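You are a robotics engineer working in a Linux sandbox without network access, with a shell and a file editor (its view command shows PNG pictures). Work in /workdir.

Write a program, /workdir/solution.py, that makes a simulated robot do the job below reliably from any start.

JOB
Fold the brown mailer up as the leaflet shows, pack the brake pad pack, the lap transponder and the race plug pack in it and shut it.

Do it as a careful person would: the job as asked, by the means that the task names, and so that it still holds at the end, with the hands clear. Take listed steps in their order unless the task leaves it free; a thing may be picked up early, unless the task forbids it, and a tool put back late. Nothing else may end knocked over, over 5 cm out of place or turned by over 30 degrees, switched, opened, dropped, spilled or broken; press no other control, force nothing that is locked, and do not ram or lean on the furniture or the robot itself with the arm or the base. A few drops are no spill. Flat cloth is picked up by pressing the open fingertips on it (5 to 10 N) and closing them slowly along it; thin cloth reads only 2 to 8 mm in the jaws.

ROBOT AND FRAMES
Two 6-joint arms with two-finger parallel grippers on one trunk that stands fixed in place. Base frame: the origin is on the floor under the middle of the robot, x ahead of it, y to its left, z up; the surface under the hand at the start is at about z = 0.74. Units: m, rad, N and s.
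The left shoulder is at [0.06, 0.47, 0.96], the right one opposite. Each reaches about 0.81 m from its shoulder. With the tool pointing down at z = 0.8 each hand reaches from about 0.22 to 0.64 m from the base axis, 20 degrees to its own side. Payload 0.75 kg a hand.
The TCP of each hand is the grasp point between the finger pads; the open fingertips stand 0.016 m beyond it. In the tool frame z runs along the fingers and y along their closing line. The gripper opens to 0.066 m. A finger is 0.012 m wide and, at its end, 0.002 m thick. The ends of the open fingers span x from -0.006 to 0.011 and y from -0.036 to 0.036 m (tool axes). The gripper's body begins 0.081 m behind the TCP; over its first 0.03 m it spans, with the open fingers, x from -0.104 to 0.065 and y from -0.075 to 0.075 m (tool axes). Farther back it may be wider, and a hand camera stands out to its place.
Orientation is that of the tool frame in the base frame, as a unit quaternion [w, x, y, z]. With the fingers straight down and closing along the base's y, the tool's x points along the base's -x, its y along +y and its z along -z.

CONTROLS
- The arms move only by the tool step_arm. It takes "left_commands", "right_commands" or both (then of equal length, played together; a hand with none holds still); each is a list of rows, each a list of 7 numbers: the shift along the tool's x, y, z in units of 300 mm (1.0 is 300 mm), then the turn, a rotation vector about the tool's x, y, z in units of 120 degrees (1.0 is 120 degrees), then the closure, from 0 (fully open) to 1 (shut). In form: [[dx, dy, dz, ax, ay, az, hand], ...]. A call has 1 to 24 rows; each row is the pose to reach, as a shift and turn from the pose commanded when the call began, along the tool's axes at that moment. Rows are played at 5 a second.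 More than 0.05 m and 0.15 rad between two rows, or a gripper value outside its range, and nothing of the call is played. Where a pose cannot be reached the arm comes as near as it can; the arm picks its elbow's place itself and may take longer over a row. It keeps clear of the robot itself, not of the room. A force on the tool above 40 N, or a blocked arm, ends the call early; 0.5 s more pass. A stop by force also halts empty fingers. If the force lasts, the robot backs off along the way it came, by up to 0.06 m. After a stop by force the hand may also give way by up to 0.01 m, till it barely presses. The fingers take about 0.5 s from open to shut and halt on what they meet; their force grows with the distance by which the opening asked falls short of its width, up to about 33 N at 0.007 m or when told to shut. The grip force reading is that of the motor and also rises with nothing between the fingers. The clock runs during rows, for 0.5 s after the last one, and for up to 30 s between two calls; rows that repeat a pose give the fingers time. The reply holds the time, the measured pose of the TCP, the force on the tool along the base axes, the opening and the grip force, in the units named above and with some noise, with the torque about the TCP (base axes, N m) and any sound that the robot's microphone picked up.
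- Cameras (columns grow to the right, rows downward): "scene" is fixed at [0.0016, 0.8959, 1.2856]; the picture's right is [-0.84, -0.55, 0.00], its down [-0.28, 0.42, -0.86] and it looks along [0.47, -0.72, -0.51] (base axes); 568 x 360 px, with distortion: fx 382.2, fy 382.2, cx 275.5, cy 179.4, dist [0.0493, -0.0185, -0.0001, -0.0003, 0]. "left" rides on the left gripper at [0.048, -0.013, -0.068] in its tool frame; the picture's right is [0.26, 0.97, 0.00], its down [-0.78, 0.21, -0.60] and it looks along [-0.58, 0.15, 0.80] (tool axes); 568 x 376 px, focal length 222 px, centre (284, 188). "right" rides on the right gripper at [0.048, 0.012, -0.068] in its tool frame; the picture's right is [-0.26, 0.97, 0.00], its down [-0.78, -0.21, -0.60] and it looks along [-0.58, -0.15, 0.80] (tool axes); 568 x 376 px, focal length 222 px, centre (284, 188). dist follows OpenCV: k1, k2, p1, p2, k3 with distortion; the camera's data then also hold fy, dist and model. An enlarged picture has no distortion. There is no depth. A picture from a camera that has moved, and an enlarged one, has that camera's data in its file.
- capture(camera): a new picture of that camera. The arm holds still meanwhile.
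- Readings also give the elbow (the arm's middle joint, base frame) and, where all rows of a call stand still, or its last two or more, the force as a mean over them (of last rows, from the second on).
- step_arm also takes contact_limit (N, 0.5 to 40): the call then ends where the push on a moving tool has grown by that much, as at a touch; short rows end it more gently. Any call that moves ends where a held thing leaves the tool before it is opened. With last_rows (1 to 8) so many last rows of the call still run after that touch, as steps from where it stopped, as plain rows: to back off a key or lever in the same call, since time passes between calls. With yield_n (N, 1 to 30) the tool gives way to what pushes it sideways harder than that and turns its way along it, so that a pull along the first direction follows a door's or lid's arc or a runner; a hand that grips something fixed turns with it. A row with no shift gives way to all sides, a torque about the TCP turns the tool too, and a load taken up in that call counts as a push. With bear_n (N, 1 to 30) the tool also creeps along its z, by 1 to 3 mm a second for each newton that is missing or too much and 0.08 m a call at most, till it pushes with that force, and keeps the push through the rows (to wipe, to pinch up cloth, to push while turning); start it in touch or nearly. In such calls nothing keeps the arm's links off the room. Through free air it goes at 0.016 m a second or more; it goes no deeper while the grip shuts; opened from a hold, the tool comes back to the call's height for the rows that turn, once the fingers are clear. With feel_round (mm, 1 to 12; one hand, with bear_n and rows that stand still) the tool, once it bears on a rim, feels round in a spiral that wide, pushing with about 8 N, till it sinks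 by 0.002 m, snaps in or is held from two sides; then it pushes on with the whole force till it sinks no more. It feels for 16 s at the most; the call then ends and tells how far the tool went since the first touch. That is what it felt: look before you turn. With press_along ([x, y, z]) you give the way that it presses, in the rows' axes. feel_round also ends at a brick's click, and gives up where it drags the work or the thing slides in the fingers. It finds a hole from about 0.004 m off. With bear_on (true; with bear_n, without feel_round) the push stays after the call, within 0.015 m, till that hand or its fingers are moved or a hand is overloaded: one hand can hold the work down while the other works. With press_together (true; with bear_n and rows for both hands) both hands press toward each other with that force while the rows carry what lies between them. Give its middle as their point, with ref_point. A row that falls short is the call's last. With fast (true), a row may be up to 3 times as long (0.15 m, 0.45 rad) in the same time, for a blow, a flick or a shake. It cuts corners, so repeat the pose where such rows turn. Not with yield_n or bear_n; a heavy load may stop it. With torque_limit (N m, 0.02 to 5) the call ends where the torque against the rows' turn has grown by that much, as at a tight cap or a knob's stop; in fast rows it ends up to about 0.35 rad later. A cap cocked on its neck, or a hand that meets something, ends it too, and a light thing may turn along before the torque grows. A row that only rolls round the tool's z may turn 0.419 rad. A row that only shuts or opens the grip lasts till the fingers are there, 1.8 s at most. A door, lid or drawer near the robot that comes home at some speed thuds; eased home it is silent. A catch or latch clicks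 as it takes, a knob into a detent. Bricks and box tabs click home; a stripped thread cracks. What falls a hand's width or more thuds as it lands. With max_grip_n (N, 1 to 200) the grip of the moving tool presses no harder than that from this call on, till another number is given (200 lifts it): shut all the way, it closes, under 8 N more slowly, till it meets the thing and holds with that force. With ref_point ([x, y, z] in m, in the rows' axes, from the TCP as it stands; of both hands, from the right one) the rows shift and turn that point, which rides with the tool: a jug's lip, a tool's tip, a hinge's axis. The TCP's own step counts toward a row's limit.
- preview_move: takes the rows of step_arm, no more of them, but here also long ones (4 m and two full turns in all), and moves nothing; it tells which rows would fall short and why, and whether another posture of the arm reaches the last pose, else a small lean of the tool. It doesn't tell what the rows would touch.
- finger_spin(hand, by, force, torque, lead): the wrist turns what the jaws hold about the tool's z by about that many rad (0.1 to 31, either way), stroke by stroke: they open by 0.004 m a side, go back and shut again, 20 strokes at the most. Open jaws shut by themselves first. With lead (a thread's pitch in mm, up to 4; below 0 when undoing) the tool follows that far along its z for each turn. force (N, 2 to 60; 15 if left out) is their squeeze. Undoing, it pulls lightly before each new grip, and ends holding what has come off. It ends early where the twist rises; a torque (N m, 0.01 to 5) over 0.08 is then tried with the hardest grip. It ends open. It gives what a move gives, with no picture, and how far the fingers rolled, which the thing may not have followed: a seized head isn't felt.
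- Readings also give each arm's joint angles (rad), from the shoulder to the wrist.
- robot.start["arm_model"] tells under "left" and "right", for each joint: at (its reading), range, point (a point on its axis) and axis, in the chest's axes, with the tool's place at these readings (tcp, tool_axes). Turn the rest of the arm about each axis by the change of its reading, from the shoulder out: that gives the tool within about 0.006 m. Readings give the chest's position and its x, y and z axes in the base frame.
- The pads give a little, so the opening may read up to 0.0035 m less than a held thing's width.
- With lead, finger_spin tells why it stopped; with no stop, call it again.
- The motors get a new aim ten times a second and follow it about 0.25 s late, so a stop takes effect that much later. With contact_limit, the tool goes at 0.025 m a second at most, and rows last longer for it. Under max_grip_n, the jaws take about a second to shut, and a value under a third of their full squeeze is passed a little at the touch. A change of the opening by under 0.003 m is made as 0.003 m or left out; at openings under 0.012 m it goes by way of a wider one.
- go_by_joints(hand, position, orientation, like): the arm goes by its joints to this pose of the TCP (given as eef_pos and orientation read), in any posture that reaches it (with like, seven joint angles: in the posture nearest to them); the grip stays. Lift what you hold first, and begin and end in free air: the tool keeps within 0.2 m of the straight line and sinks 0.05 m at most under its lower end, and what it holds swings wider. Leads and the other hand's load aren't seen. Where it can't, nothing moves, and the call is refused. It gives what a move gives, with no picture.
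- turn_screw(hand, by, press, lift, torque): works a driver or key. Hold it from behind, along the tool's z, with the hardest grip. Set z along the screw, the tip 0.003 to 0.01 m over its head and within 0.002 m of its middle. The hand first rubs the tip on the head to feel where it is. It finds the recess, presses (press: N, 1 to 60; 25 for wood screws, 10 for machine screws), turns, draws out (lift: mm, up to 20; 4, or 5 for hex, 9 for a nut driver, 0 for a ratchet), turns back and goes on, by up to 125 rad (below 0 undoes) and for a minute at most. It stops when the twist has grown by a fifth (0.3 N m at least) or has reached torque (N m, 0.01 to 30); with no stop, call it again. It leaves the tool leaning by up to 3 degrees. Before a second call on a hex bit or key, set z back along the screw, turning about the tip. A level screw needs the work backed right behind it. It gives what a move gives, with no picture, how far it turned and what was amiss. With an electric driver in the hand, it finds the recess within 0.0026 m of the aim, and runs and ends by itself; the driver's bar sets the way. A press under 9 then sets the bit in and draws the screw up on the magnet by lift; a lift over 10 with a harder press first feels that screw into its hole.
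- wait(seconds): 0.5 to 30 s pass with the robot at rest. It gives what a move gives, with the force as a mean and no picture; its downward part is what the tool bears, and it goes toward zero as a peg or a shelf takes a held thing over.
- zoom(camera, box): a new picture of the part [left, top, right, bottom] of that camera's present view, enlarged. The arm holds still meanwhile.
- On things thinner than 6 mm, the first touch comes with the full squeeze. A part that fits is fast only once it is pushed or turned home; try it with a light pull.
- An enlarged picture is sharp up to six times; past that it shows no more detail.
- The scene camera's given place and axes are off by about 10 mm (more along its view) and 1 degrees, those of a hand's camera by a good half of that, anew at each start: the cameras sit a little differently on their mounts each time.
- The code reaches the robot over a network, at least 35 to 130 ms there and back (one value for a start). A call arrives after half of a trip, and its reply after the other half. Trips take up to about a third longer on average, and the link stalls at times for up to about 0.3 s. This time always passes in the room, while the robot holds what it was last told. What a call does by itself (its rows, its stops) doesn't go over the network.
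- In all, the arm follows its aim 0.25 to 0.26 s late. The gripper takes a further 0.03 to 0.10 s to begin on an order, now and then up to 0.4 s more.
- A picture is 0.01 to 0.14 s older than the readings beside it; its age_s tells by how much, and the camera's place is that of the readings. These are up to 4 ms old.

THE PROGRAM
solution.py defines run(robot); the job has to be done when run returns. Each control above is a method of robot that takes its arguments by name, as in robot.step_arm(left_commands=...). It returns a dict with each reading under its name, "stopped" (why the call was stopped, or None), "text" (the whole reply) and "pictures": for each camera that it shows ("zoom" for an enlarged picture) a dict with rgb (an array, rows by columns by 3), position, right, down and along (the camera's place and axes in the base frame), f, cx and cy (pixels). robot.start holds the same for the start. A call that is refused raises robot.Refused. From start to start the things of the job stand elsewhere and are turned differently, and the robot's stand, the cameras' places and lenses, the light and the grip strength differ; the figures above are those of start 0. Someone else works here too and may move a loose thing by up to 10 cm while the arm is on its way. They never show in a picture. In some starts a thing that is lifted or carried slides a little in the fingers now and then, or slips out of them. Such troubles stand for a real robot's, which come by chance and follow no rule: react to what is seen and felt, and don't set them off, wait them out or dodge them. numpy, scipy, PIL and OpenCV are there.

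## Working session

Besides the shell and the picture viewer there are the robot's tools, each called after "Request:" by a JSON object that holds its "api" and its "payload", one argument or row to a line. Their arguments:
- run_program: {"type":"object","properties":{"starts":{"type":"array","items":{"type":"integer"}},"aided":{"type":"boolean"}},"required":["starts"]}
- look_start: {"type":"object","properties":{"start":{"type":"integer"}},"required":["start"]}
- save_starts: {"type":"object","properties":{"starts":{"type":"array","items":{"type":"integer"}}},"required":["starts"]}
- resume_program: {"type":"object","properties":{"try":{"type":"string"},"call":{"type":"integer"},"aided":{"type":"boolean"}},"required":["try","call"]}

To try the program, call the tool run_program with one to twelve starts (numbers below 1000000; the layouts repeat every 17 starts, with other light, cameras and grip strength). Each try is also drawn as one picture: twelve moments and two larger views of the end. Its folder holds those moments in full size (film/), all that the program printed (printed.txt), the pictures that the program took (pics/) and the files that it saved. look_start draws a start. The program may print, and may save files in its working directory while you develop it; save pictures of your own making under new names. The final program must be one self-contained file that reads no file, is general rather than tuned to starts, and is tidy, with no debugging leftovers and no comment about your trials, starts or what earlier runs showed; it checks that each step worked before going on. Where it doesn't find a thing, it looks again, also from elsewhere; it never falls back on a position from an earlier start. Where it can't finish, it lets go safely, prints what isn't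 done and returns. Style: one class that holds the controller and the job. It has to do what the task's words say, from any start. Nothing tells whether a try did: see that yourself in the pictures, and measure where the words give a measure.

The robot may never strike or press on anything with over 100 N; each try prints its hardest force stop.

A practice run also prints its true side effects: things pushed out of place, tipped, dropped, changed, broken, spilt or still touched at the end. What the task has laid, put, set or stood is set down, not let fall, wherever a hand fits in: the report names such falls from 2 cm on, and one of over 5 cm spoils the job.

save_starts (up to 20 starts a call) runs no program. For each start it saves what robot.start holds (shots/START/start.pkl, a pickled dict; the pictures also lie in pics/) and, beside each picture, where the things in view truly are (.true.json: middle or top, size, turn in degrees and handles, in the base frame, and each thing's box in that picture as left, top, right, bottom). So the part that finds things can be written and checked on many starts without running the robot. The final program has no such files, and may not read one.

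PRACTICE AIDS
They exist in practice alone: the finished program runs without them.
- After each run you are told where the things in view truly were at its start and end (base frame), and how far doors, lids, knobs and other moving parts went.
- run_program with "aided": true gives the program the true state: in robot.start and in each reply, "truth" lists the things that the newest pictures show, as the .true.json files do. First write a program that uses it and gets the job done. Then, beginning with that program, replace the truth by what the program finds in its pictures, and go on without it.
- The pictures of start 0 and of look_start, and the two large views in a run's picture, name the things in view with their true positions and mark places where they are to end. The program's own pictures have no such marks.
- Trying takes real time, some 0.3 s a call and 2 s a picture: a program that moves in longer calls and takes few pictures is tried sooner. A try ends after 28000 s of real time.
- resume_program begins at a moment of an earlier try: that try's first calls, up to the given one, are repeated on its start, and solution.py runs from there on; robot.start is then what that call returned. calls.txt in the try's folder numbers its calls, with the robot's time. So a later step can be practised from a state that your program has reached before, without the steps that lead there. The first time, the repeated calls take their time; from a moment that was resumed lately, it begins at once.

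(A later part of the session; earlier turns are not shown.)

```bash
cd /workdir && grep -n "    def " solution.py | sed -n 45,200p
```

```text
875:    def outline(self, view, model):
884:    def agreement(self, views, state):
895:    def refine(self, views, state, expected, spread):
927:    def fit_mailer(self, views, creases, far=False):
942:    def observe(self, *creases):
962:    def look_round(self, poses):
973:    def survey(self, poses, reaches=NEAR_SEARCH):
990:    def begin(self):
1009:    def map_table(self, views):
1036:    def choose_bench(self):
1040:        def cost(place):
1048:    def way_to(self, goal):
1064:    def press_tracks(self, way):
1085:    def lies_at(self, goal, within):
1088:    def slide_to(self, goal, within):
1115:    def overlook(self):
1129:    def until(done, step, *arguments, tries=3):
1137:    def spot(self, hand, u, v, w):
1141:    def towards(self, hand, u, v, w):
1144:    def tool(self, hand, inward=0.0, back=0.0, spin=0.0):
1155:    def toe(axes, gap, finger=None):
1161:    def on(self, hand, panel, point):
1166:    def facing(self, hand, panel, vector):
1170:    def swing(self, hand, panel, point, angles, axes, gap, finger, push, step):
1180:    def against(self, hand, panel, point, axes, gap=0.0, finger=None):
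1192:    def sweep(self, hand, panel, creases, stops, finger=None, step=5.0):
1207:    def hold(self, hand, place, axes, gap, *creases, force=HOLD, height=25):
1219:    def pins(self, hand):
1222:    def lift_off(self, hand, height=25):
1225:    def braced(self, hand, rows, force=HOLD):
1231:    def come(self, hand, row, *offsets, speed=0.06):
1238:    def raise_edge(self, hand, panel, edge, way, axes, crease, angle, rest, force):
1257:    def pinched(self, hand, panel, point, slant):
1263:    def take(self, grips):
1272:    def bend(self, grips, angles):
1282:    def leave(self, *hands, gap=0.04, back=0.055):
1287:    def hop(self, hand, place, slants):
1296:    def park(self, *hands):
1305:    def thing_colour(name, image):
1315:    def find_thing(self, name, size, view):
1332:            def fill(place):
1343:    def search(self, views):
1359:    def best_sight(self, name, views):
1366:    def notice_moves(self, views):
1373:    def locate(self, name, views=()):
1382:    def hand_clear(self, tip, axes, gap, card):
1393:    def ground(self, name, points):
1399:    def in_box(self, name, place=None):
1403:    def grip_place(self, name, place):
1406:    def grasp_pose(self, name):
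1425:    def pick(self, name):
1455:    def grasp(self, hand, name, tip, axes, gap):
1467:    def withdraw(self, hand):
1481:    def holds(self, hand, name):
1484:    def carry(self, name, set_down, *arguments):
1510:    def release(self, hand, gap):
1514:    def make_room(self, way):
1526:    def set_aside(self, hand, name, area):
1546:    def level(self, hand):
1551:    def reachable(self, hand, rows):
1559:    def shift_in_hand(self, hand, name, level):
1569:    def put_in(self, hand, name):
1596:    def pack(self, name):
1602:    def start_front(self, hand):
1641:    def fold_front(self, hand):
1668:    def start_back(self, hand):
1689:    def fold_back(self, hand):
1721:    def fold_ear(self, hand, wall, angle):
1740:    def right_wall(self, hand, wall):
1756:    def fold_ears(self, hand):
1768:    def start_side(self, hand):
1795:    def roll_side(self, hand):
1819:    def lock_side(self, hand):
1844:    def fold_side(self, hand):
1856:    def centre_box(self, hand):
1859:    def drag_box(self, hand):
1861:        def on_wall(lift, **more):
1873:    def start_wings(self):
1887:    def squeeze_wings(self):
1911:    def wing_gap(self, wing):
1920:    def straddle_lid(self, gaps, clear=0):
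1925:    def fold_wings(self):
1931:    def roof(self, hand, stops):
1949:    def hold_box(self, hand):
1961:    def free_box(self, hand):
1968:    def fold_tuck(self, hand):
1981:    def bend_lid(self, hand):
1997:    def above_lid(self, hand):
2002:    def tuck_in(self, hand):
2017:    def shut(self):
2025:    def is_shut(self):
2031:    def lay_out(self):
2043:    def fold_walls(self):
2049:    def fold_all_ears(self):
2053:    def fold_sides(self):
2058:    def let_go(self):
2074:    def work(self):
```

```bash
cd /workdir && sed -n 818,960p solution.py; sed -n 1128,1136p solution.py; sed -n 1768,1872p solution.py; sed -n 2025,2091p solution.py
```

```text
    def evidence(self, view, views):
        """Adds maps to a view: where the robot hides the mailer, where card and background are, and edges by direction."""
        hands = [other for other in views if other["camera"] in HANDS]
        hidden = np.uint8(self.finger_mask(view, 0.002, hands))
        for hand in hands:
            if hand["camera"] != view["camera"]:
                tcp, tool = hand["tool"]
                for part in np.split(BODY + TIP, [8, 12, 16]):
                    paint(hidden, view, tcp + np.vstack([part, part * [0.2, 0.5, 0] - 0.11 * UP]) @ tool.T)
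                joints = [*chain(hand["camera"], hand["q"])[2][1:4], tcp - 0.13 * tool[:, 2]]
                for a, b in zip(joints, joints[1:]):
                    paint(hidden, view, np.vstack([p + 0.055 * s * np.eye(3) for p in np.linspace(a, b, 9) for s in (-1, 1)]))
        image, free = view["image"], hidden == 0
        card, table = self.colours(image)
        bright = ~card & (image.min(-1) > 110)
        tone = np.log(image + 20) @ np.float32([[1, 1.5], [0, 0], [0, -1.5]])
        dy, dx = np.gradient(cv2.GaussianBlur(tone, (0, 0), 0.8), axis=(0, 1))
        near = cv2.dilate(np.uint8(card), np.ones((7, 7), np.uint8)) * free
        ways = np.float32(np.arange(8) * np.pi / 8)
        slopes = np.array([np.linalg.norm(dx * np.cos(a) + dy * np.sin(a), axis=-1) for a in ways])
        edges = np.clip(slopes / 0.03 - 0.4, 0, 1) * (slopes > 0.88 * slopes.max(0)) * near
        region = np.float32(card * 1.0 - (table | bright)) * free
        view.update(hidden=~free, tone=tone, card=np.float32(card),
                    region=cv2.resize(region, None, fx=0.5, fy=0.5, interpolation=cv2.INTER_AREA),
                    edges=np.array([cv2.GaussianBlur(cv2.dilate(e, np.ones((4, 4), np.uint8)), (0, 0), 1.5) for e in edges]))

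    def state(self):
        return np.r_[self.place, list(self.angles.values())]

    def folded(self, state):
        """Each panel's origin and axes, and the points and directions of all edges, for a place and crease angles."""
        origin, axes = self.frame(state[:3])
        shifts, turns = map(np.array, zip(*panel_frames(dict(zip(PANELS, state[3:])), self.base).values()))
        shifts, turns = origin + shifts @ axes.T / 1000, axes @ turns
        points, out, owner, _ = card_edges()
        points, along = np.einsum("nij,knj->kni", turns[owner], [points, out[:, [1, 0, 2]] * [-1, 1, 0]])
        return shifts, turns, shifts[owner] + points, along

    def in_sight(self, view, state, model):
        """The edge points that a camera sees: their numbers, their pixels and the pixel steps of a millimetre along them."""
        shifts, turns, points, along = model
        flat, out, owner, crease = card_edges()
        eyes = np.einsum("kji,kj->ki", turns, view["at"] - shifts)
        ray = eyes[owner] - flat
        face = ray[:, 2] * (flat[:, 2] - CARD / 2000) > 0
        pixels, depth = project(view, points)
        seen = np.flatnonzero(np.where(crease > 0, face & (np.abs(state[3 + crease]) > 30), face | ((ray * out).sum(1) > 0))
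                              & (depth > 0.03) & np.all((pixels > 3) & (pixels < np.array(view["card"].shape[::-1]) - 3), 1))
        seen = seen[~view["hidden"][tuple(pixels[seen, ::-1].astype(int).T)]]
        rays = (points[seen] - view["at"]) @ turns
        share = (CARD / 2000 - eyes[:, 2:]) / (rays[..., 2] + 1e-12)
        panel = np.arange(len(PANELS))[:, None]
        behind = (share > 0) & (share < 1) & (panel != owner[seen]) & (panel_at(eyes[:, None] + share[..., None] * rays) == panel)
        seen = seen[~behind.any(0)]
        return seen, pixels[seen], project(view, points[seen] + 0.001 * along[seen])[0] - pixels[seen]

    def outline(self, view, model):
        """The mailer's silhouette at half the picture's size."""
        owner = card_edges()[2]
        pixels, depth = project(view, model[2])
        mask, pixels = np.zeros(view["region"].shape, np.uint8), np.int32(np.clip(pixels, -4000, 4000) * 2 - 2)
        for panel in np.unique(owner[depth > 0.012]):
            cv2.fillConvexPoly(mask, cv2.convexHull(pixels[(owner == panel) & (depth > 0.012)]), 1, shift=2)
        return mask

    def agreement(self, views, state):
        """How well the mailer in this state explains the card colour and the edges in the pictures."""
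        model, total = self.folded(state), 0.0
        for view in views:
            _, pixels, steps = self.in_sight(view, state, model)
            way = np.round(np.arctan2(-steps[:, 0], steps[:, 1]) * 8 / np.pi).astype(int) % 8
            support = view["edges"][(way, *pixels[:, ::-1].astype(int).T)]
            total += 12 * (support - 0.35) @ np.minimum(np.hypot(*steps.T), 2)
            total += (view["region"] * self.outline(view, model)).sum()
        return total

    def refine(self, views, state, expected, spread):
        """Fits the state to the nearest edges; returns it and the share of the edges that were found."""
        size = len(state)
        prior = np.diag(np.r_[spread, [0.0007] * 3 * len(views)] ** -2.0)
        x, mean = (np.r_[s, np.zeros(3 * len(views))] for s in (state, expected))
        for reach in (0.005, 0.004, 0.003, 0.002, 0.002):
            model = self.folded(x[:size])
            moved = [self.folded(x[:size] + step)[2] for step in 1e-3 * np.diag(spread)]
            normal, gradient, found = prior.copy(), prior @ (x - mean), []
            for k, view in enumerate(views):
                free = np.r_[:size, size + 3 * k:size + 3 * k + 3]
                view = dict(view, at=view["at"] + x[free[-3:]])
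                seen, pixels, steps = self.in_sight(view, x, model)
                across, scale = unit(steps[:, ::-1] * [1, -1] + 1e-12), view["f"] / project(view, model[2][seen])[1]
                offsets = np.arange(-24, 24.1, 0.5)
                line = pixels[:, None] + offsets[:, None] * across[:, None]
                tone = np.mean([sample(view["tone"], line + s * steps[:, None]) for s in (-2, 0, 2)], 0)
                card = sample(view["card"], line)
                strength = np.linalg.norm(tone[:, 8:-4] - tone[:, 4:-8], axis=-1) * (card[:, :-12] + card[:, 12:] > 0.5)
                width = np.clip(reach * scale, 2, 20)
                nearness = np.exp(-0.3 * (offsets[6:-6] / width[:, None]) ** 2)
                shift, strength = self.peaks(np.sqrt(strength) * nearness, offsets[6:-6], width)
                points = np.array([m[seen] for m in moved] + [model[2][seen] - 1e-5 * e for e in np.eye(3)])
                slope = ((project(view, points)[0] - pixels) * across).sum(-1).T / np.r_[1e-3 * spread, [1e-5] * 3]
                noise = 0.5 + 0.0005 * scale
                weight = np.clip(strength / 0.2 - 1, 0, 1) / (1 + (2.5 * shift / width) ** 2) / (5 * noise ** 2)
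                normal[np.ix_(free, free)] += slope.T @ (slope * weight[:, None])
                gradient[free] -= slope.T @ (shift * weight)
                found += list(strength > 0.22)
            x = x - np.linalg.solve(normal, gradient)
        return x[:size], np.sum(found) / max(len(found), 60)

    def fit_mailer(self, views, creases, far=False):
        """Searches round the expected state, widely in these creases, for the state that the pictures show."""
        expected = self.state()
        wide = [3 + list(PANELS).index(name) for name in creases]
        spread = np.r_[0.02, 0.02, 0.15, [0.2 if name in self.locked else 5 for name in PANELS]]
        spread[wide] = 25
        searches = [(k, step * spread[k], 5) for step in ((1.2, 0.6, 0.3, 0.15) if far else (0.15,)) for k in range(3)]
        searches += [(k, 4, 20) for k in wide] + [(k, 0.08 * spread[k], 3) for k in range(3)] + [(k, 1.5, 3) for k in wide]
        state = expected.copy()
        for k, step, count in searches:
            trials = state + np.outer(np.arange(-count, count + 1) * step, np.eye(len(state))[k])
            state = max((t for t in trials if k < 3 or -40 < t[k] < 170),
                        key=lambda t: self.agreement(views, t) - 40 * abs(t[k] - expected[k]) / spread[k])
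        return self.refine(views, state, expected, spread)

    def observe(self, *creases):
        """Finds where the mailer lies and how its creases stand; the named ones may be far from what is expected."""
        for half in (0.17, 0.3, 0.22):
            pixel, depth = project(self.posed(self.overview), self.at(0, 20, 70))
            size = np.array([1.58, 1]) * half * self.overview["f"] / depth
            box = np.clip([pixel - size, pixel + size], 0, self.overview["image"].shape[1::-1])
            views = [self.look(hand) for hand in HANDS] + [self.look("scene", box.ravel())]
            for view in views:
                self.evidence(view, views)
            state, found = max((self.fit_mailer(views, creases, far) for far in (False, True)),
                               key=lambda fit: self.agreement(views, fit[0]))
            if found > 0.6:
                self.place, self.angles = state[:3], dict(zip(PANELS, state[3:]))
                return views
            creases = [name for name in list(PANELS)[1:] if name not in self.locked]
        raise Stuck("the mailer does not look as it should")


    # ---------------------------------------------------------------- getting ready
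    @staticmethod
    def until(done, step, *arguments, tries=3):
        """Repeats a step until it has worked."""
        for _ in range(tries):
            if not done():
                step(*arguments)
        if not done():
            raise Stuck("the step '%s' did not work" % step.__name__.replace("_", " "))

    def start_side(self, hand):
        """Lifts the edge of a side flap, wedges a finger under it and breaks its first crease."""
        creases, out = [hand + name for name in (" outer", " top", " inner")], self.towards(hand, 1, 0, 0)
        inner = creases[2]
        for angle, force in ((47, 13), (50, 15), (52, 16), (55, 16)):
            self.raise_edge(hand, inner, (210.5, -8), (-1, 0), self.tool(hand, 15, 0, 90), inner, angle, 12, force)
            self.angles[inner] = 8
            self.move(hand, self.goal[hand][0] + 0.02 * UP)
            self.observe(inner)
            if self.local(self.on(hand, inner, (210.5, 0, 0)))[2] > 3:
                break
        slant = (45, 0, 90)
        axes = self.tool(hand, *slant)
        toe = self.toe(axes, FULL_OPEN, out)
        self.follow(hand, dict(tip=self.spot(hand, 222, -6, 25) - toe, axes=axes),
                    dict(tip=self.spot(hand, 220, -6, 6) - toe, speed=0.06),
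                    dict(tip=self.spot(hand, 219, -6, 2) - toe, speed=0.025),
                    dict(tip=self.spot(hand, 203, -6, 2) - toe, speed=0.03, push=-2 * out))
        stops = [((1, 1, 7), (201, -6), slant, FULL_OPEN, 1), ((10, 6, 15), (197, -6), slant, FULL_OPEN, 1.4),
                 ((48, 6, 18), (194, -6), slant, FULL_OPEN, 1.4)]
        self.braced(hand, self.sweep(hand, inner, creases, stops, out))
        self.wait(2)
        self.braced(hand, self.sweep(hand, inner, creases, [stops[-1], ((12, 0, 5), (196, -6), slant, FULL_OPEN, 0)], out, 8))
        self.angles.update(zip(creases, (20, 2, 8)))
        self.move(hand, self.goal[hand][0] + 0.04 * out)
        self.observe(creases[0], inner)

    def roll_side(self, hand):
        """Rolls a side wall over the ears, pinches it together and pushes its tabs into their slots."""
        other, out = OTHER[hand], self.towards(hand, 1, 0, 0)
        creases = [hand + name for name in (" outer", " top", " inner")]
        inner, now, above = creases[2], np.array([self.angles[name] for name in creases]), (-6, 12, -90)
        over = ((90, 62, 23), (187, -6), (38, 11, -31), 0, 3.5)
        stops = [(now - [8, 0, 0], (197, -6), (43, 0, 0), 0, 0), ((45, 6, 18), (192, -6), (48, 0, 0), 0, 1.4),
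                 ((90, 8, 20), (190, -6), (38, 8, -22), 0, 1.6), over]
        rows = self.sweep(hand, inner, creases, stops)
        self.come(hand, rows[0], (35, 0, 12))
        self.braced(hand, rows)
        self.lift_off(other, 10)
        self.follow(other, dict(tip=self.spot(other, 50, -12, 72), axes=self.tool(other, 32, 12, -70)),
                    dict(tip=self.spot(other, 120, -30, 100)))
        self.park(other)
        self.observe()
        stops = [((90, 65, 23), (192, -6), above, 0, 3.5), ((90, 65, 23), (192, -6), above, FULL_OPEN, 3.5),
                 ((90, 88, 25), (192, -6), above, 0.062, 3.5), ((90, 90, 45), (192, -6), above, 0.042, 3.5),
                 ((90, 90, 62), (198, -6), (-3, 12, -90), 0.032, 2)]
        rows = self.sweep(hand, inner, creases, [over, stops[0]]) + self.sweep(hand, inner, creases, stops[:2], -out)
        self.play(**{hand: rows})
        self.play(**{hand: [(*row[:3], row[3] * UP) for row in self.sweep(hand, inner, creases, stops[1:], -out)]})
        self.move(hand, self.spot(hand, 75, -6, 28), self.tool(hand, 0, 12, -90), speed=0.02)

    def lock_side(self, hand):
        """Pinches a rolled side wall together and rocks the hand, so that the inner finger drives the tabs into their slots."""
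        for attempt in range(5):
            upright, rocked = self.tool(hand, 2 + min(attempt, 2) * 2, 12, -90), self.tool(hand, -13 - attempt, 12, -90)
            self.follow(hand, *(dict(tip=self.spot(hand, 89.5 - max(gap, 8) / 2, -6, 28), axes=upright, gap=gap / 1000)
                                for gap in (26, 20, 14, 0, 0, 0, 0)[2 * (attempt > 0):]), squeeze=200)
            if self.reading[hand + "_gripper_width"] > 0.0105:
                self.follow(hand, *(dict(axes=self.tool(hand, tilt, 12, -90), push=-8 * UP) for tilt in (5, 8, 11, 11)))
            swing = turn_vector(upright.T @ rocked)
            self.follow(hand, *(dict(axes=upright @ turn(swing * s), push=-(7 + 2 * attempt) * UP)
                                for s in (0, 0.2, 0.4, 0.6, 0.8, 1, 1, 1)))
            if self.sounds.count("click") >= 2:
                break
            self.follow(hand, dict(axes=self.tool(hand, -8, 12, -90), gap=0.013), dict(), dict())
        upright_wall = {hand + " outer": 89.6, hand + " top": 80, hand + " inner": 99.5}
        self.angles.update(upright_wall)
        self.follow(hand, dict(axes=self.tool(hand, -6, 12, -90)), dict(gap=0.03), dict(), dict())
        self.move(hand, self.goal[hand][0] - 0.08 * self.goal[hand][1][:, 2])
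        self.park(hand)
        self.observe(hand + " outer")
        if self.angles[hand + " outer"] > 85 and self.sounds.count("click") >= 2:
            ears = [hand + " front ear", hand + " back ear"]
            self.angles.update(upright_wall, **dict.fromkeys(ears, 90))
            self.locked.update(upright_wall, ears)

    def fold_side(self, hand):
        other = OTHER[hand]
        holder = self.tool(other, 10, 18, -86)
        self.follow(other, dict(tip=self.spot(other, 60, -35, 110), axes=holder, gap=0), dict(tip=self.spot(other, 42, -24, 60)))
        self.hold(other, (33, -8, CARD), holder, 0.0)
        self.until(lambda: self.angles[hand + " outer"] > 12, self.start_side, hand)
        self.sounds = []
        self.roll_side(hand)
        self.lock_side(hand)
        if hand + " inner" not in self.locked:
            raise Stuck("the %s side wall did not lock" % hand)

    def centre_box(self, hand):
        self.until(lambda: self.lies_at(BOX_PLACE, (0.013, 0.022, 0.09)), self.drag_box, hand)

    def drag_box(self, hand):
        """Takes the open box by a finished side wall and draws it back to the middle between the arms."""
        def on_wall(lift, **more):
            axes = self.tool(hand, 0, 12, -90)
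            return dict(tip=self.spot(hand, 85, -6, 38) - lift * axes[:, 2], axes=axes, **more)

        self.follow(hand, on_wall(0.07, gap=0.034), on_wall(0, speed=0.07), *[dict(gap=0)] * 4)
        self.place = BOX_PLACE.copy()
        self.follow(hand, *[on_wall(0, speed=0.03)] * 4, *[dict(gap=0.034)] * 3, on_wall(0.07))
        self.park(hand)
        self.observe()

    # ---------------------------------------------------------------- the lid

    def is_shut(self):
        """Under a lid that lies this low, a tuck that is bent this far can only be inside the front wall."""
        return self.angles["back"] + self.angles["lid"] > 175 and self.angles["tuck"] > 55

    # ---------------------------------------------------------------- the job

    def lay_out(self):
        """Slides the blank to where both hands can work on it, clears that place and calibrates closely there."""
        self.begin()
        bench, within = self.choose_bench(), np.array([0.003, 0.008, 0.035])
        for _ in range(3):
            self.slide_to(bench, within)
            self.make_room([self.place])
            self.notice_moves(self.survey(CLOSE_LOOKS))
            if self.lies_at(bench, 2.5 * within) and not self.make_room([self.place]):
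                return
        raise Stuck("the blank did not stay in its place")

    def fold_walls(self):
        hand = "right" if placed(self.place, [0, 0.2])[1] > -0.015 else "left"
        self.until(lambda: self.angles["front"] > 78, self.fold_front, hand)
        self.until(lambda: self.angles["back"] > 76, self.fold_back, OTHER[hand])
        self.slide_to(BENCH + [0.002, 0, 0], (0.0065, 0.015, 0.05))

    def fold_all_ears(self):
        for hand in HANDS[::-1]:
            self.fold_ears(hand)

    def fold_sides(self):
        for hand in HANDS[::-1]:
            self.fold_side(hand)
            self.centre_box(hand)

    def let_go(self):
        """Eases each arm, puts back what it carries, opens its fingers and draws it back."""
        for hand in HANDS:
            with suppress(Stuck, Slipped, self.robot.Refused):
                self.jump(hand, *self.tip(hand))
                if self.carried and self.carried[0] == hand:
                    tip, axes, q = self.taken_from
                    self.move(hand, np.r_[self.goal[hand][0][:2], TABLE + 0.105])
                    self.jump(hand, tip + 0.1 * UP, axes, q)
                    self.move(hand, tip, speed=0.05)
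            closure = max(1 - (self.reading[hand + "_gripper_width"] + 0.015) / FULL_OPEN, 0.0)
            away = self.tip(hand)[1][2] - UP
            rows = [[*map(float, away * s), 0, 0, 0, closure] for s in np.clip(np.arange(-3, 7) * 0.03, 0, 1)]
            with suppress(self.robot.Refused):
                self.robot.step_arm(**{hand + "_commands": rows})

    def work(self):
        """Does the steps in their order; where one cannot be finished, lets go and tells what is left."""
        steps = [("laying the blank out", self.lay_out), ("the front and back walls", self.fold_walls),
                 ("the ears", self.fold_all_ears), ("the side walls", self.fold_sides),
                 *(("packing the " + name, partial(self.pack, name)) for name in THINGS),
                 ("the lid's wings", self.fold_wings), ("shutting the lid", self.shut)]
        for number, (_, step) in enumerate(steps):
            try:
                step()
            except (Stuck, self.robot.Refused) as reason:
                self.let_go()
                print("Stopped: %s. Not done: %s." % (reason, "; ".join(name for name, _ in steps[number:])))
                return
        print("The mailer is folded, packed and shut.")


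def run(robot):
    Packer(robot).work()
```

```bash
cd /workdir && cat dev/pics.py; cat dev/p9_dev.py; cat dev/f3.py; cat dev/build.py; ls runs/078_start4002/pics | grep png | tail -32 | tr '\n' ' '
```

```text
"""pics.py run[_startN] first count cols [scale] [filter]: montage of the run's pictures (negative first counts from the end)"""
import sys,glob,cv2,numpy as np
r=sys.argv[1].split('_'); run=glob.glob('/workdir/runs/%03d_start%s'%(int(r[0]),r[1] if len(r)>1 else '*'))[0]; fs=sorted(glob.glob(run+'/pics/*.png'),key=lambda f:int(f.split('/')[-1].split('_')[0]))
if len(sys.argv)>6: fs=[f for f in fs if any(k in f.split('/')[-1] for k in sys.argv[6].split(','))]
a=int(sys.argv[2]); n=int(sys.argv[3]); c=int(sys.argv[4]); sc=float(sys.argv[5]) if len(sys.argv)>5 else 1
fs=fs[a:][:n]; ims=[cv2.resize(cv2.imread(f),None,fx=sc,fy=sc,interpolation=cv2.INTER_AREA) for f in fs]
h=max(i.shape[0] for i in ims);w=max(i.shape[1] for i in ims); W=np.zeros((h*((len(ims)+c-1)//c),w*c,3),'u1')
for k,(i,f) in enumerate(zip(ims,fs)):
    i=(255*(i/255.)**.8).astype('u1'); cv2.putText(i,f.split('/')[-1][:-4],(3,14),0,.45,(0,255,255),1); W[k//c*h:k//c*h+i.shape[0],k%c*w:k%c*w+i.shape[1]]=i
cv2.imwrite('/tmp/a.png',W)
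    # dev helpers
    def trouble(self, text):
        print("TROUBLE #%d" % self.robot.n, " | ".join(l for l in text.split("\n") if not l.startswith(("left_", "right_", "chest", "left joints", "right joints"))))
    def truth(self, reply=None):
        reply = self.seen if reply is None else reply
        return {t["name"].replace("brown mailer ", ""): t for t in reply.get("truth") or []}
    @staticmethod
    def ab(n):
        n = n.replace(" wall", "").replace("lid wing", "wing").replace(" flap", "")
        return "".join(w[0] for w in n.split()).upper() if " " in n else n
    def hands_text(self):
        return " ".join("%s %s/%s" % (h[0], self.local(self.tip(h)[0]).round(0), (self.local(self.tip(h)[0]) - self.local(self.goal[h][0])).round(1)) for h in HANDS if self.tip(h)[0][2] < .9 or np.linalg.norm(self.tip(h)[0] - self.goal[h][0]) > .005)
    def say(self, label="", cams=("left",)):
        if not VERBOSE:
            self.dump(); print("[%s t=%.0f #%d]" % (label, self.reading["time"], self.robot.n), self.hands_text()); return {}
        d = {}; V = []
        for c in cams:
            V.append(self.look(c)); d.update(self.truth())
        s = " ".join("%s=%.1f" % (self.ab(n), t["now"]) for n, t in sorted(d.items()) if "now" in t and abs(t["now"] - self.__dict__.setdefault("told", {}).get(n, 0)) > .6 and not self.told.update({n: t["now"]}))
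        m = d.get("brown mailer")
        if m: s += " | M %s %s t%s" % (self.local(np.array(m["centre"])).round(0), round(m["yaw"] - np.degrees(self.place[2]), 1), m["tilt"])
        self.dump()
        print("[%s t=%.0f #%d]" % (label, self.reading["time"], self.robot.n), s, "|", self.hands_text())
        return d
    def report(self, creases, views, x, q):
        d = {}
        for r in self.replies: d.update(self.truth(r))
        T = {self.ab(n): t["now"] for n, t in d.items() if "now" in t}; self.__dict__.setdefault("told", {}).update({n: t["now"] for n, t in d.items() if "now" in t})
        self.keep("obs:" + ",".join(creases), views, d)
        s = " ".join("%s=%.0f%s" % (self.ab(n), a, "(%.0f)" % T[self.ab(n)] if abs(T.get(self.ab(n), a) - a) > 2 else "") for n, a in zip(PANELS, x[3:])
                     if n in creases or abs(a - self.angles[n]) > 3 or (abs(T.get(self.ab(n), a) - a) > 5 and n not in self.locked))
        m, c = d.get("brown mailer"), self.folded(x)
        e = np.r_[((c[0][0] + c[1][0] @ [0, 0, .0014])[:2] - m["centre"][:2] - self.gauge[:2]) * 1000, np.degrees(wrap(x[2] - self.gauge[2] - np.radians(m["yaw"])))] if m else np.zeros(3)
        print("[obs t=%.0f #%d] q%.2f moved %s%s" % (self.reading["time"], self.robot.n, q, ((x[:3] - self.place) * [1000, 1000, 57.3]).round(0), " ERR%s" % e.round(1) if abs(e).max() > 1.8 else ""), s, "|", self.hands_text())
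        before = self.place, self.angles; self.place, self.angles = x[:3], dict(zip(PANELS, x[3:])); self.dump(); self.place, self.angles = before
    def packed(self, name, hand):
        self.keep("packed " + name, [self.look(hand)]); d = self.truth()
        print("    packed", *["%s %s %.0f t%s;" % (n[:5], self.local(np.array(d[n]["centre"]) + [*self.gauge[:2], 0]).round(0), d[n]["yaw"] - np.degrees(self.place[2]), d[n]["tilt"]) for n in THINGS if n in d and abs(d[n]["centre"][1]) < .15])
    def trace(self, row): pass
    def set_gauge(self):
        m = self.truth().get("brown mailer"); self.gauge = self.place - np.r_[m["centre"][:2], np.radians(m["yaw"])] if m else np.zeros(3)
    def keep(self, label, views, truth=None):
        import pickle
        V = [{k: cv2.imencode(".jpg", np.clip(x, 0, 255).round().astype("u1"), [1, 97, cv2.IMWRITE_JPEG_SAMPLING_FACTOR, cv2.IMWRITE_JPEG_SAMPLING_FACTOR_444])[1] if k == "image" else x for k, x in v.items() if k not in ("hidden", "tone", "card", "region", "edges")} for v in views]
        pickle.dump(dict(label=label, views=V, truth=truth or self.truth(), place=self.place, angles=dict(self.angles), base=self.base, gauge=self.__dict__.get("gauge"), locked=set(self.locked),
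                         hands={h: (*self.tip(h), self.reading[h + "_gripper_width"]) for h in HANDS}), open("o%03d.pkl" % (self.robot.n - (label == "survey")), "wb"))
    def where(self, label, *hands):
        print("  ", label, "#%d" % self.robot.n, " ".join("%s %s/%s g%.1f F%s" % (h[0], self.local(self.tip(h)[0]).round(1), (self.local(self.tip(h)[0]) - self.local(self.goal[h][0])).round(1), self.reading[h + "_gripper_width"] * 1000, (np.array(self.reading[h + "_force"]) @ rz(self.place[2])).round(0)) for h in hands), *[k for k in self.reading if not k.startswith(("left", "right", "chest", "time", "stopped", "text", "pictures", "truth"))])
    def dump(self, name=None):
        import pickle, zlib
        d = {k: v for k, v in self.__dict__.items() if k not in ("robot", "seen", "views", "replies", "send")}
        d["calls"] = self.robot.n; d["reading"] = {k: v for k, v in self.reading.items() if k != "pictures"}
        d["overview"] = dict(self.overview, image=np.zeros(self.overview["image"].shape, "u1"))
        open("s%d.pkl" % self.robot.n, "wb").write(zlib.compress(pickle.dumps(d)))

VERBOSE = False
_print = print
def print(*a, **k):
    if __name__ == "__main__" and not globals().get("LOG"): return _print(*a, **k)
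    with open("log.txt", "a") as f: _print(*a, **{**k, "file": f})
    if a and str(a[0]).startswith(("Stopped", "The mailer", "TROUBLE", "SLIPPED", "AGAIN", "NOTICED")): _print(*[str(x)[:230] for x in a])
class Counting:
    def __init__(self, robot, n=0):
        self.r, self.n, self.start, self.Refused = robot, n, robot.start, robot.Refused
    def __getattr__(self, name):
        def call(**kw):
            self.n += 1
            return getattr(self.r, name)(**kw)
        return call
np.set_printoptions(precision=4, suppress=True, linewidth=200)
def run(robot):
    Packer(Counting(robot)).work()
"""build.py exp.py [state.pkl ...] -> solution.py (dev build)"""
import sys,glob,base64
src=''.join(open(f).read() for f in sorted(glob.glob('/workdir/dev/p[0-9]_*.py')))
if len(sys.argv)>2:
    src+='\nSTATES=%r\n'%[base64.b64encode(open(f,'rb').read()) for f in sys.argv[2:]]
    src+='''
def resumed(robot, GAP0=0.0187):
    import pickle,base64,zlib
    S=[pickle.loads(zlib.decompress(base64.b64decode(x))) for x in STATES]
    st=min(S,key=lambda d:sum(np.abs(np.subtract(d['reading'][k],robot.start[k])).sum() for k in ('left_joint angles','right_joint angles'))+abs(d['reading']['time']-robot.start.get('time',0))/100) if len(S)>1 else S[0]
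    s=Packer.__new__(Packer); s.__dict__.update(dict(sizes=dict(THINGS),fallen=set(),wing_gaps=dict.fromkeys(WINGS,GAP0)),**st); s.robot=Counting(robot,s.calls)
    return s
'''
if len(sys.argv)>1: src+='\n'+open(sys.argv[1]).read()
open('/workdir/solution.py','w').write(src)
214_right.png 215_zoom.png 220_left.png 222_right.png 223_zoom.png 232_left.png 233_right.png 234_zoom.png 244_left.png 245_right.png 246_zoom.png 252_left.png 253_right.png 254_zoom.png 259_left.png 260_right.png 261_zoom.png 267_left.png 268_right.png 269_zoom.png 279_left.png 280_right.png 281_zoom.png 287_left.png 288_right.png 289_zoom.png 297_left.png 298_right.png 299_zoom.png 313_left.png 314_right.png 315_zoom.png 
```

```bash
cd /workdir && python3 dev/pics.py 78_4002 -6 6 3 1.0
```

```text
(no output)
```

View /tmp/a.png

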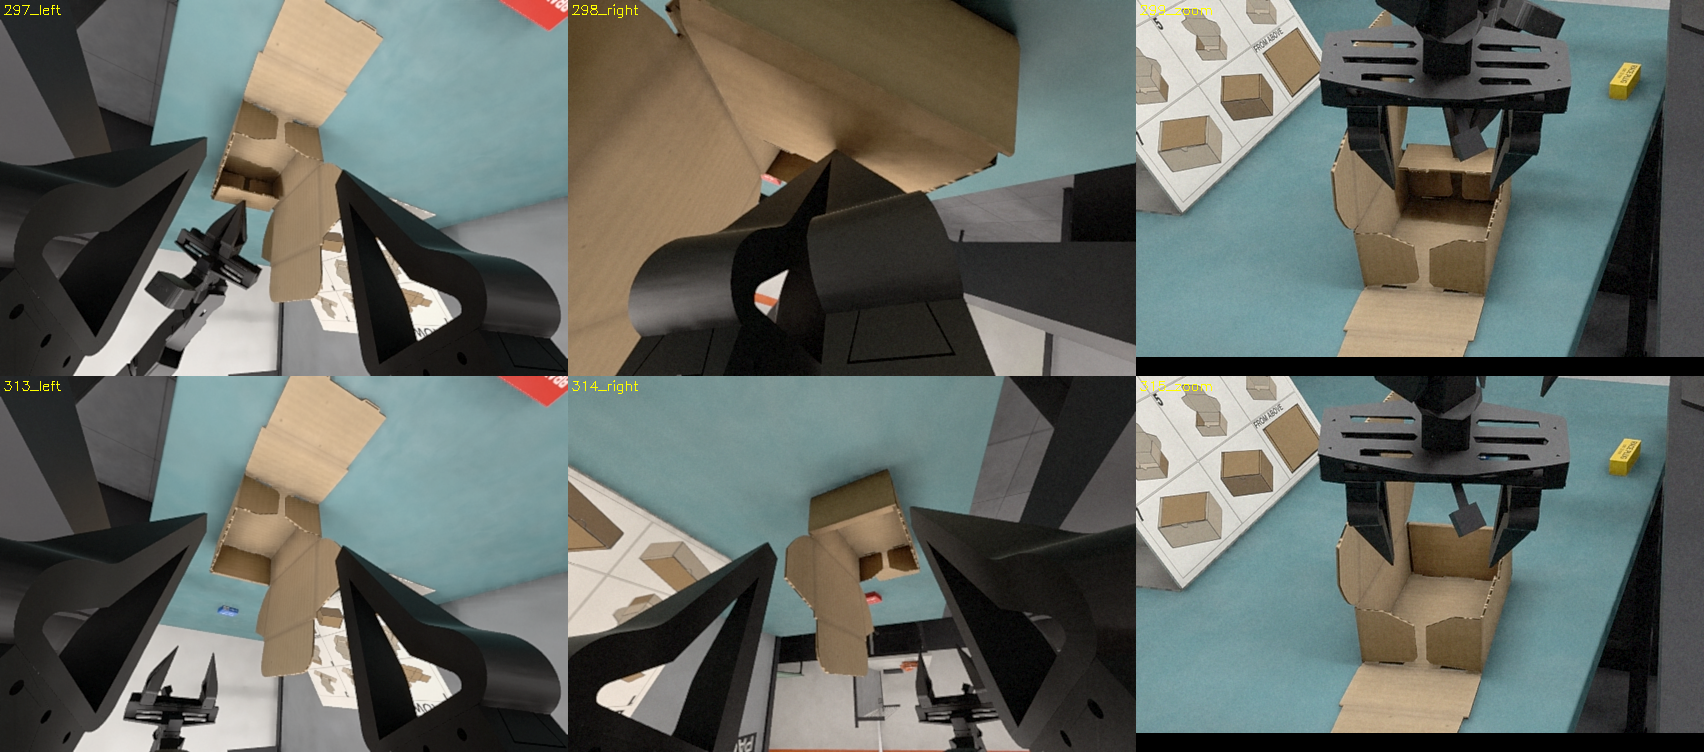

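```bash
cd /workdir && grep -n "def lock_side" -A32 dev/p6_fold.py; python3 dev/build.py dev/f3.py; grep -h -A1 "rocked\|pinch" data/077_*/log.txt | grep "obs" | cut -c1-150
```

```text
232:    def lock_side(self, hand):
233-        """Pinches a rolled side wall together and rocks the hand, so that the inner finger drives the tabs into their slots."""
234-        for attempt in range(5):
235-            upright, rocked = self.tool(hand, 2 + min(attempt, 2) * 2, 12, -90), self.tool(hand, -13 - attempt, 12, -90)
236-            self.follow(hand, *(dict(tip=self.spot(hand, 89.5 - max(gap, 8) / 2, -6, 28), axes=upright, gap=gap / 1000)
237-                                for gap in (26, 20, 14, 0, 0, 0, 0)[2 * (attempt > 0):]), squeeze=200)
238-            self.where("pinch", hand)
239-            if self.reading[hand + "_gripper_width"] > 0.0105:
240-                self.follow(hand, *(dict(axes=self.tool(hand, tilt, 12, -90), push=-8 * UP) for tilt in (5, 8, 11, 11)))
241-                self.where("freed", hand)
242-            swing = turn_vector(upright.T @ rocked)
243-            self.follow(hand, *(dict(axes=upright @ turn(swing * s), push=-(7 + 2 * attempt) * UP)
244-                                for s in (0, 0.2, 0.4, 0.6, 0.8, 1, 1, 1)))
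245-            self.where("rocked", hand)
246-            if self.sounds.count("click") >= 2:
247-                break
248-            self.follow(hand, dict(axes=self.tool(hand, -8, 12, -90), gap=0.013), dict(), dict())
249-        print("   sounds", attempt, self.sounds)
250-        upright_wall = {hand + " outer": 89.6, hand + " top": 80, hand + " inner": 99.5}
251-        self.angles.update(upright_wall)
252-        self.follow(hand, dict(axes=self.tool(hand, -6, 12, -90)), dict(gap=0.03), dict(), dict())
253-        self.move(hand, self.goal[hand][0] - 0.08 * self.goal[hand][1][:, 2])
254-        self.park(hand)
255-        self.observe(hand + " outer")
256-        if self.angles[hand + " outer"] > 85 and self.sounds.count("click") >= 2:
257-            ears = [hand + " front ear", hand + " back ear"]
258-            self.angles.update(upright_wall, **dict.fromkeys(ears, 90))
259-            self.locked.update(upright_wall, ears)
260-
261-    def fold_side(self, hand):
262-        other = OTHER[hand]
263-        holder = self.tool(other, 10, 18, -86)
264-        self.follow(other, dict(tip=self.spot(other, 60, -35, 110), axes=holder, gap=0), dict(tip=self.spot(other, 42, -24, 60)))
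```

Request:
{"api": "run_program", "payload": {
  "starts": [4002],
  "aided": true
}}

```text
start 4002: the program ran to its end; ended at 520 s after 280 calls; force stops 0; side effects: none; picture: runs/079_start4002/film.png
truly, at the start (base frame, m): brown mailer middle [0.307, -0.162, 0.741], turned -102.0 degrees; brake pad pack middle [0.426, 0.186, 0.748], turned -173.0 degrees; brown mailer inside top [0.311, -0.163, 0.743], turned -102.0 degrees; lap transponder middle [0.445, -0.453, 0.749], turned 169.0 degrees; race plug pack middle [0.231, -0.442, 0.751], turned 79.0 degrees; brown mailer left front ear middle [0.249, -0.039, 0.741], turned to -0.0 degrees (shut 90.0, open 0.0); brown mailer left outer wall middle [0.331, -0.047, 0.741], turned to -0.0 degrees (shut 90.0, open 0.0); brown mailer left wall top middle [0.338, -0.014, 0.741], turned to 0.0 degrees (shut 90.0, open 0.0); brown mailer left inner wall middle [0.344, 0.017, 0.741], turned to 0.0 degrees (shut 90.0, open 0.0); brown mailer front wall middle [0.225, -0.145, 0.741], turned to -0.0 degrees (shut 90.0, open 0.0); brown mailer left back ear middle [0.409, -0.073, 0.741], turned to 0.0 degrees (shut 90.0, open 0.0); brown mailer back wall middle [0.389, -0.179, 0.741], turned to -0.0 degrees (shut 90.0, open 0.0); brown mailer left lid wing middle [0.489, -0.1, 0.741], turned to 0.0 degrees (shut 90.0, open 0.0); brown mailer right front ear middle [0.204, -0.252, 0.741], turned to -0.0 degrees (shut 90.0, open 0.0); brown mailer right outer wall middle [0.283, -0.278, 0.741], turned to -0.0 degrees (shut 90.0, open 0.0); brown mailer lid middle [0.469, -0.196, 0.741], turned to -0.0 degrees (shut 90.0, open 0.0)
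truly, at the end (base frame, m): brown mailer middle [0.386, -0.005, 0.741], turned -90.0 degrees; brake pad pack middle [0.5, 0.296, 0.748], turned -172.0 degrees; brown mailer inside top [0.39, -0.005, 0.743], turned -90.0 degrees; lap transponder middle [0.445, -0.453, 0.749], turned 169.0 degrees; race plug pack middle [0.231, -0.442, 0.751], turned 79.0 degrees; brown mailer right lid wing middle [0.439, -0.104, 0.853], turned to 0.2 degrees (shut 90.0, open 0.0); brown mailer left lid wing middle [0.44, 0.093, 0.853], turned to 0.2 degrees (shut 90.0, open 0.0); brown mailer tuck flap middle [0.435, -0.005, 0.931], turned to -0.0 degrees (shut 90.0, open 0.0); brown mailer right wall top middle [0.385, -0.09, 0.801], turned to 80.8 degrees (shut 90.0, open 0.0); brown mailer left front ear middle [0.355, 0.078, 0.771], turned to 94.0 degrees (shut 90.0, open 0.0); brown mailer left inner wall middle [0.387, 0.178, 0.743], turned to 0.4 degrees (shut 90.0, open 0.0); brown mailer right outer wall middle [0.385, -0.094, 0.771], turned to 89.6 degrees (shut 90.0, open 0.0); brown mailer right inner wall middle [0.385, -0.087, 0.773], turned to 98.4 degrees (shut 90.0, open 0.0); brown mailer left wall top middle [0.387, 0.146, 0.742], turned to -0.4 degrees (shut 90.0, open 0.0); brown mailer lid middle [0.439, -0.005, 0.853], turned to 5.7 degrees (shut 90.0, open 0.0); brown mailer right back ear middle [0.417, -0.091, 0.771], turned to 89.5 degrees (shut 90.0, open 0.0)
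truly, parts that move: brown mailer left front ear turns from 90 (shut) to 0 (open) degrees: -0 at the start, -31.1 to 159.9 on the way, 94 at the end; brown mailer left outer wall turns from 90 (shut) to 0 (open) degrees: -0 at the start, -0 to 2.9 on the way, 0.7 at the end; brown mailer left wall top turns from 90 (shut) to 0 (open) degrees: 0 at the start, -0.4 to 0 on the way, -0.4 at the end; brown mailer left inner wall turns from 90 (shut) to 0 (open) degrees: 0 at the start, 0 to 0.5 on the way, 0.4 at the end; brown mailer front wall turns from 90 (shut) to 0 (open) degrees: -0 at the start, -0 to 147.7 on the way, 87.7 at the end; brown mailer left back ear turns from 90 (shut) to 0 (open) degrees: 0 at the start, -28.9 to 161 on the way, 95 at the end; brown mailer back wall turns from 90 (shut) to 0 (open) degrees: -0 at the start, -0 to 148.6 on the way, 87.6 at the end; brown mailer left lid wing turns from 90 (shut) to 0 (open) degrees: 0 at the start, -0.2 to 11.3 on the way, 0.2 at the end
Stopped: the right side wall did not lock. Not done: the side walls; packing the brake pad pack; packing the lap transponder; packing the race plug pack; the lid's wings; shutting the lid.
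```

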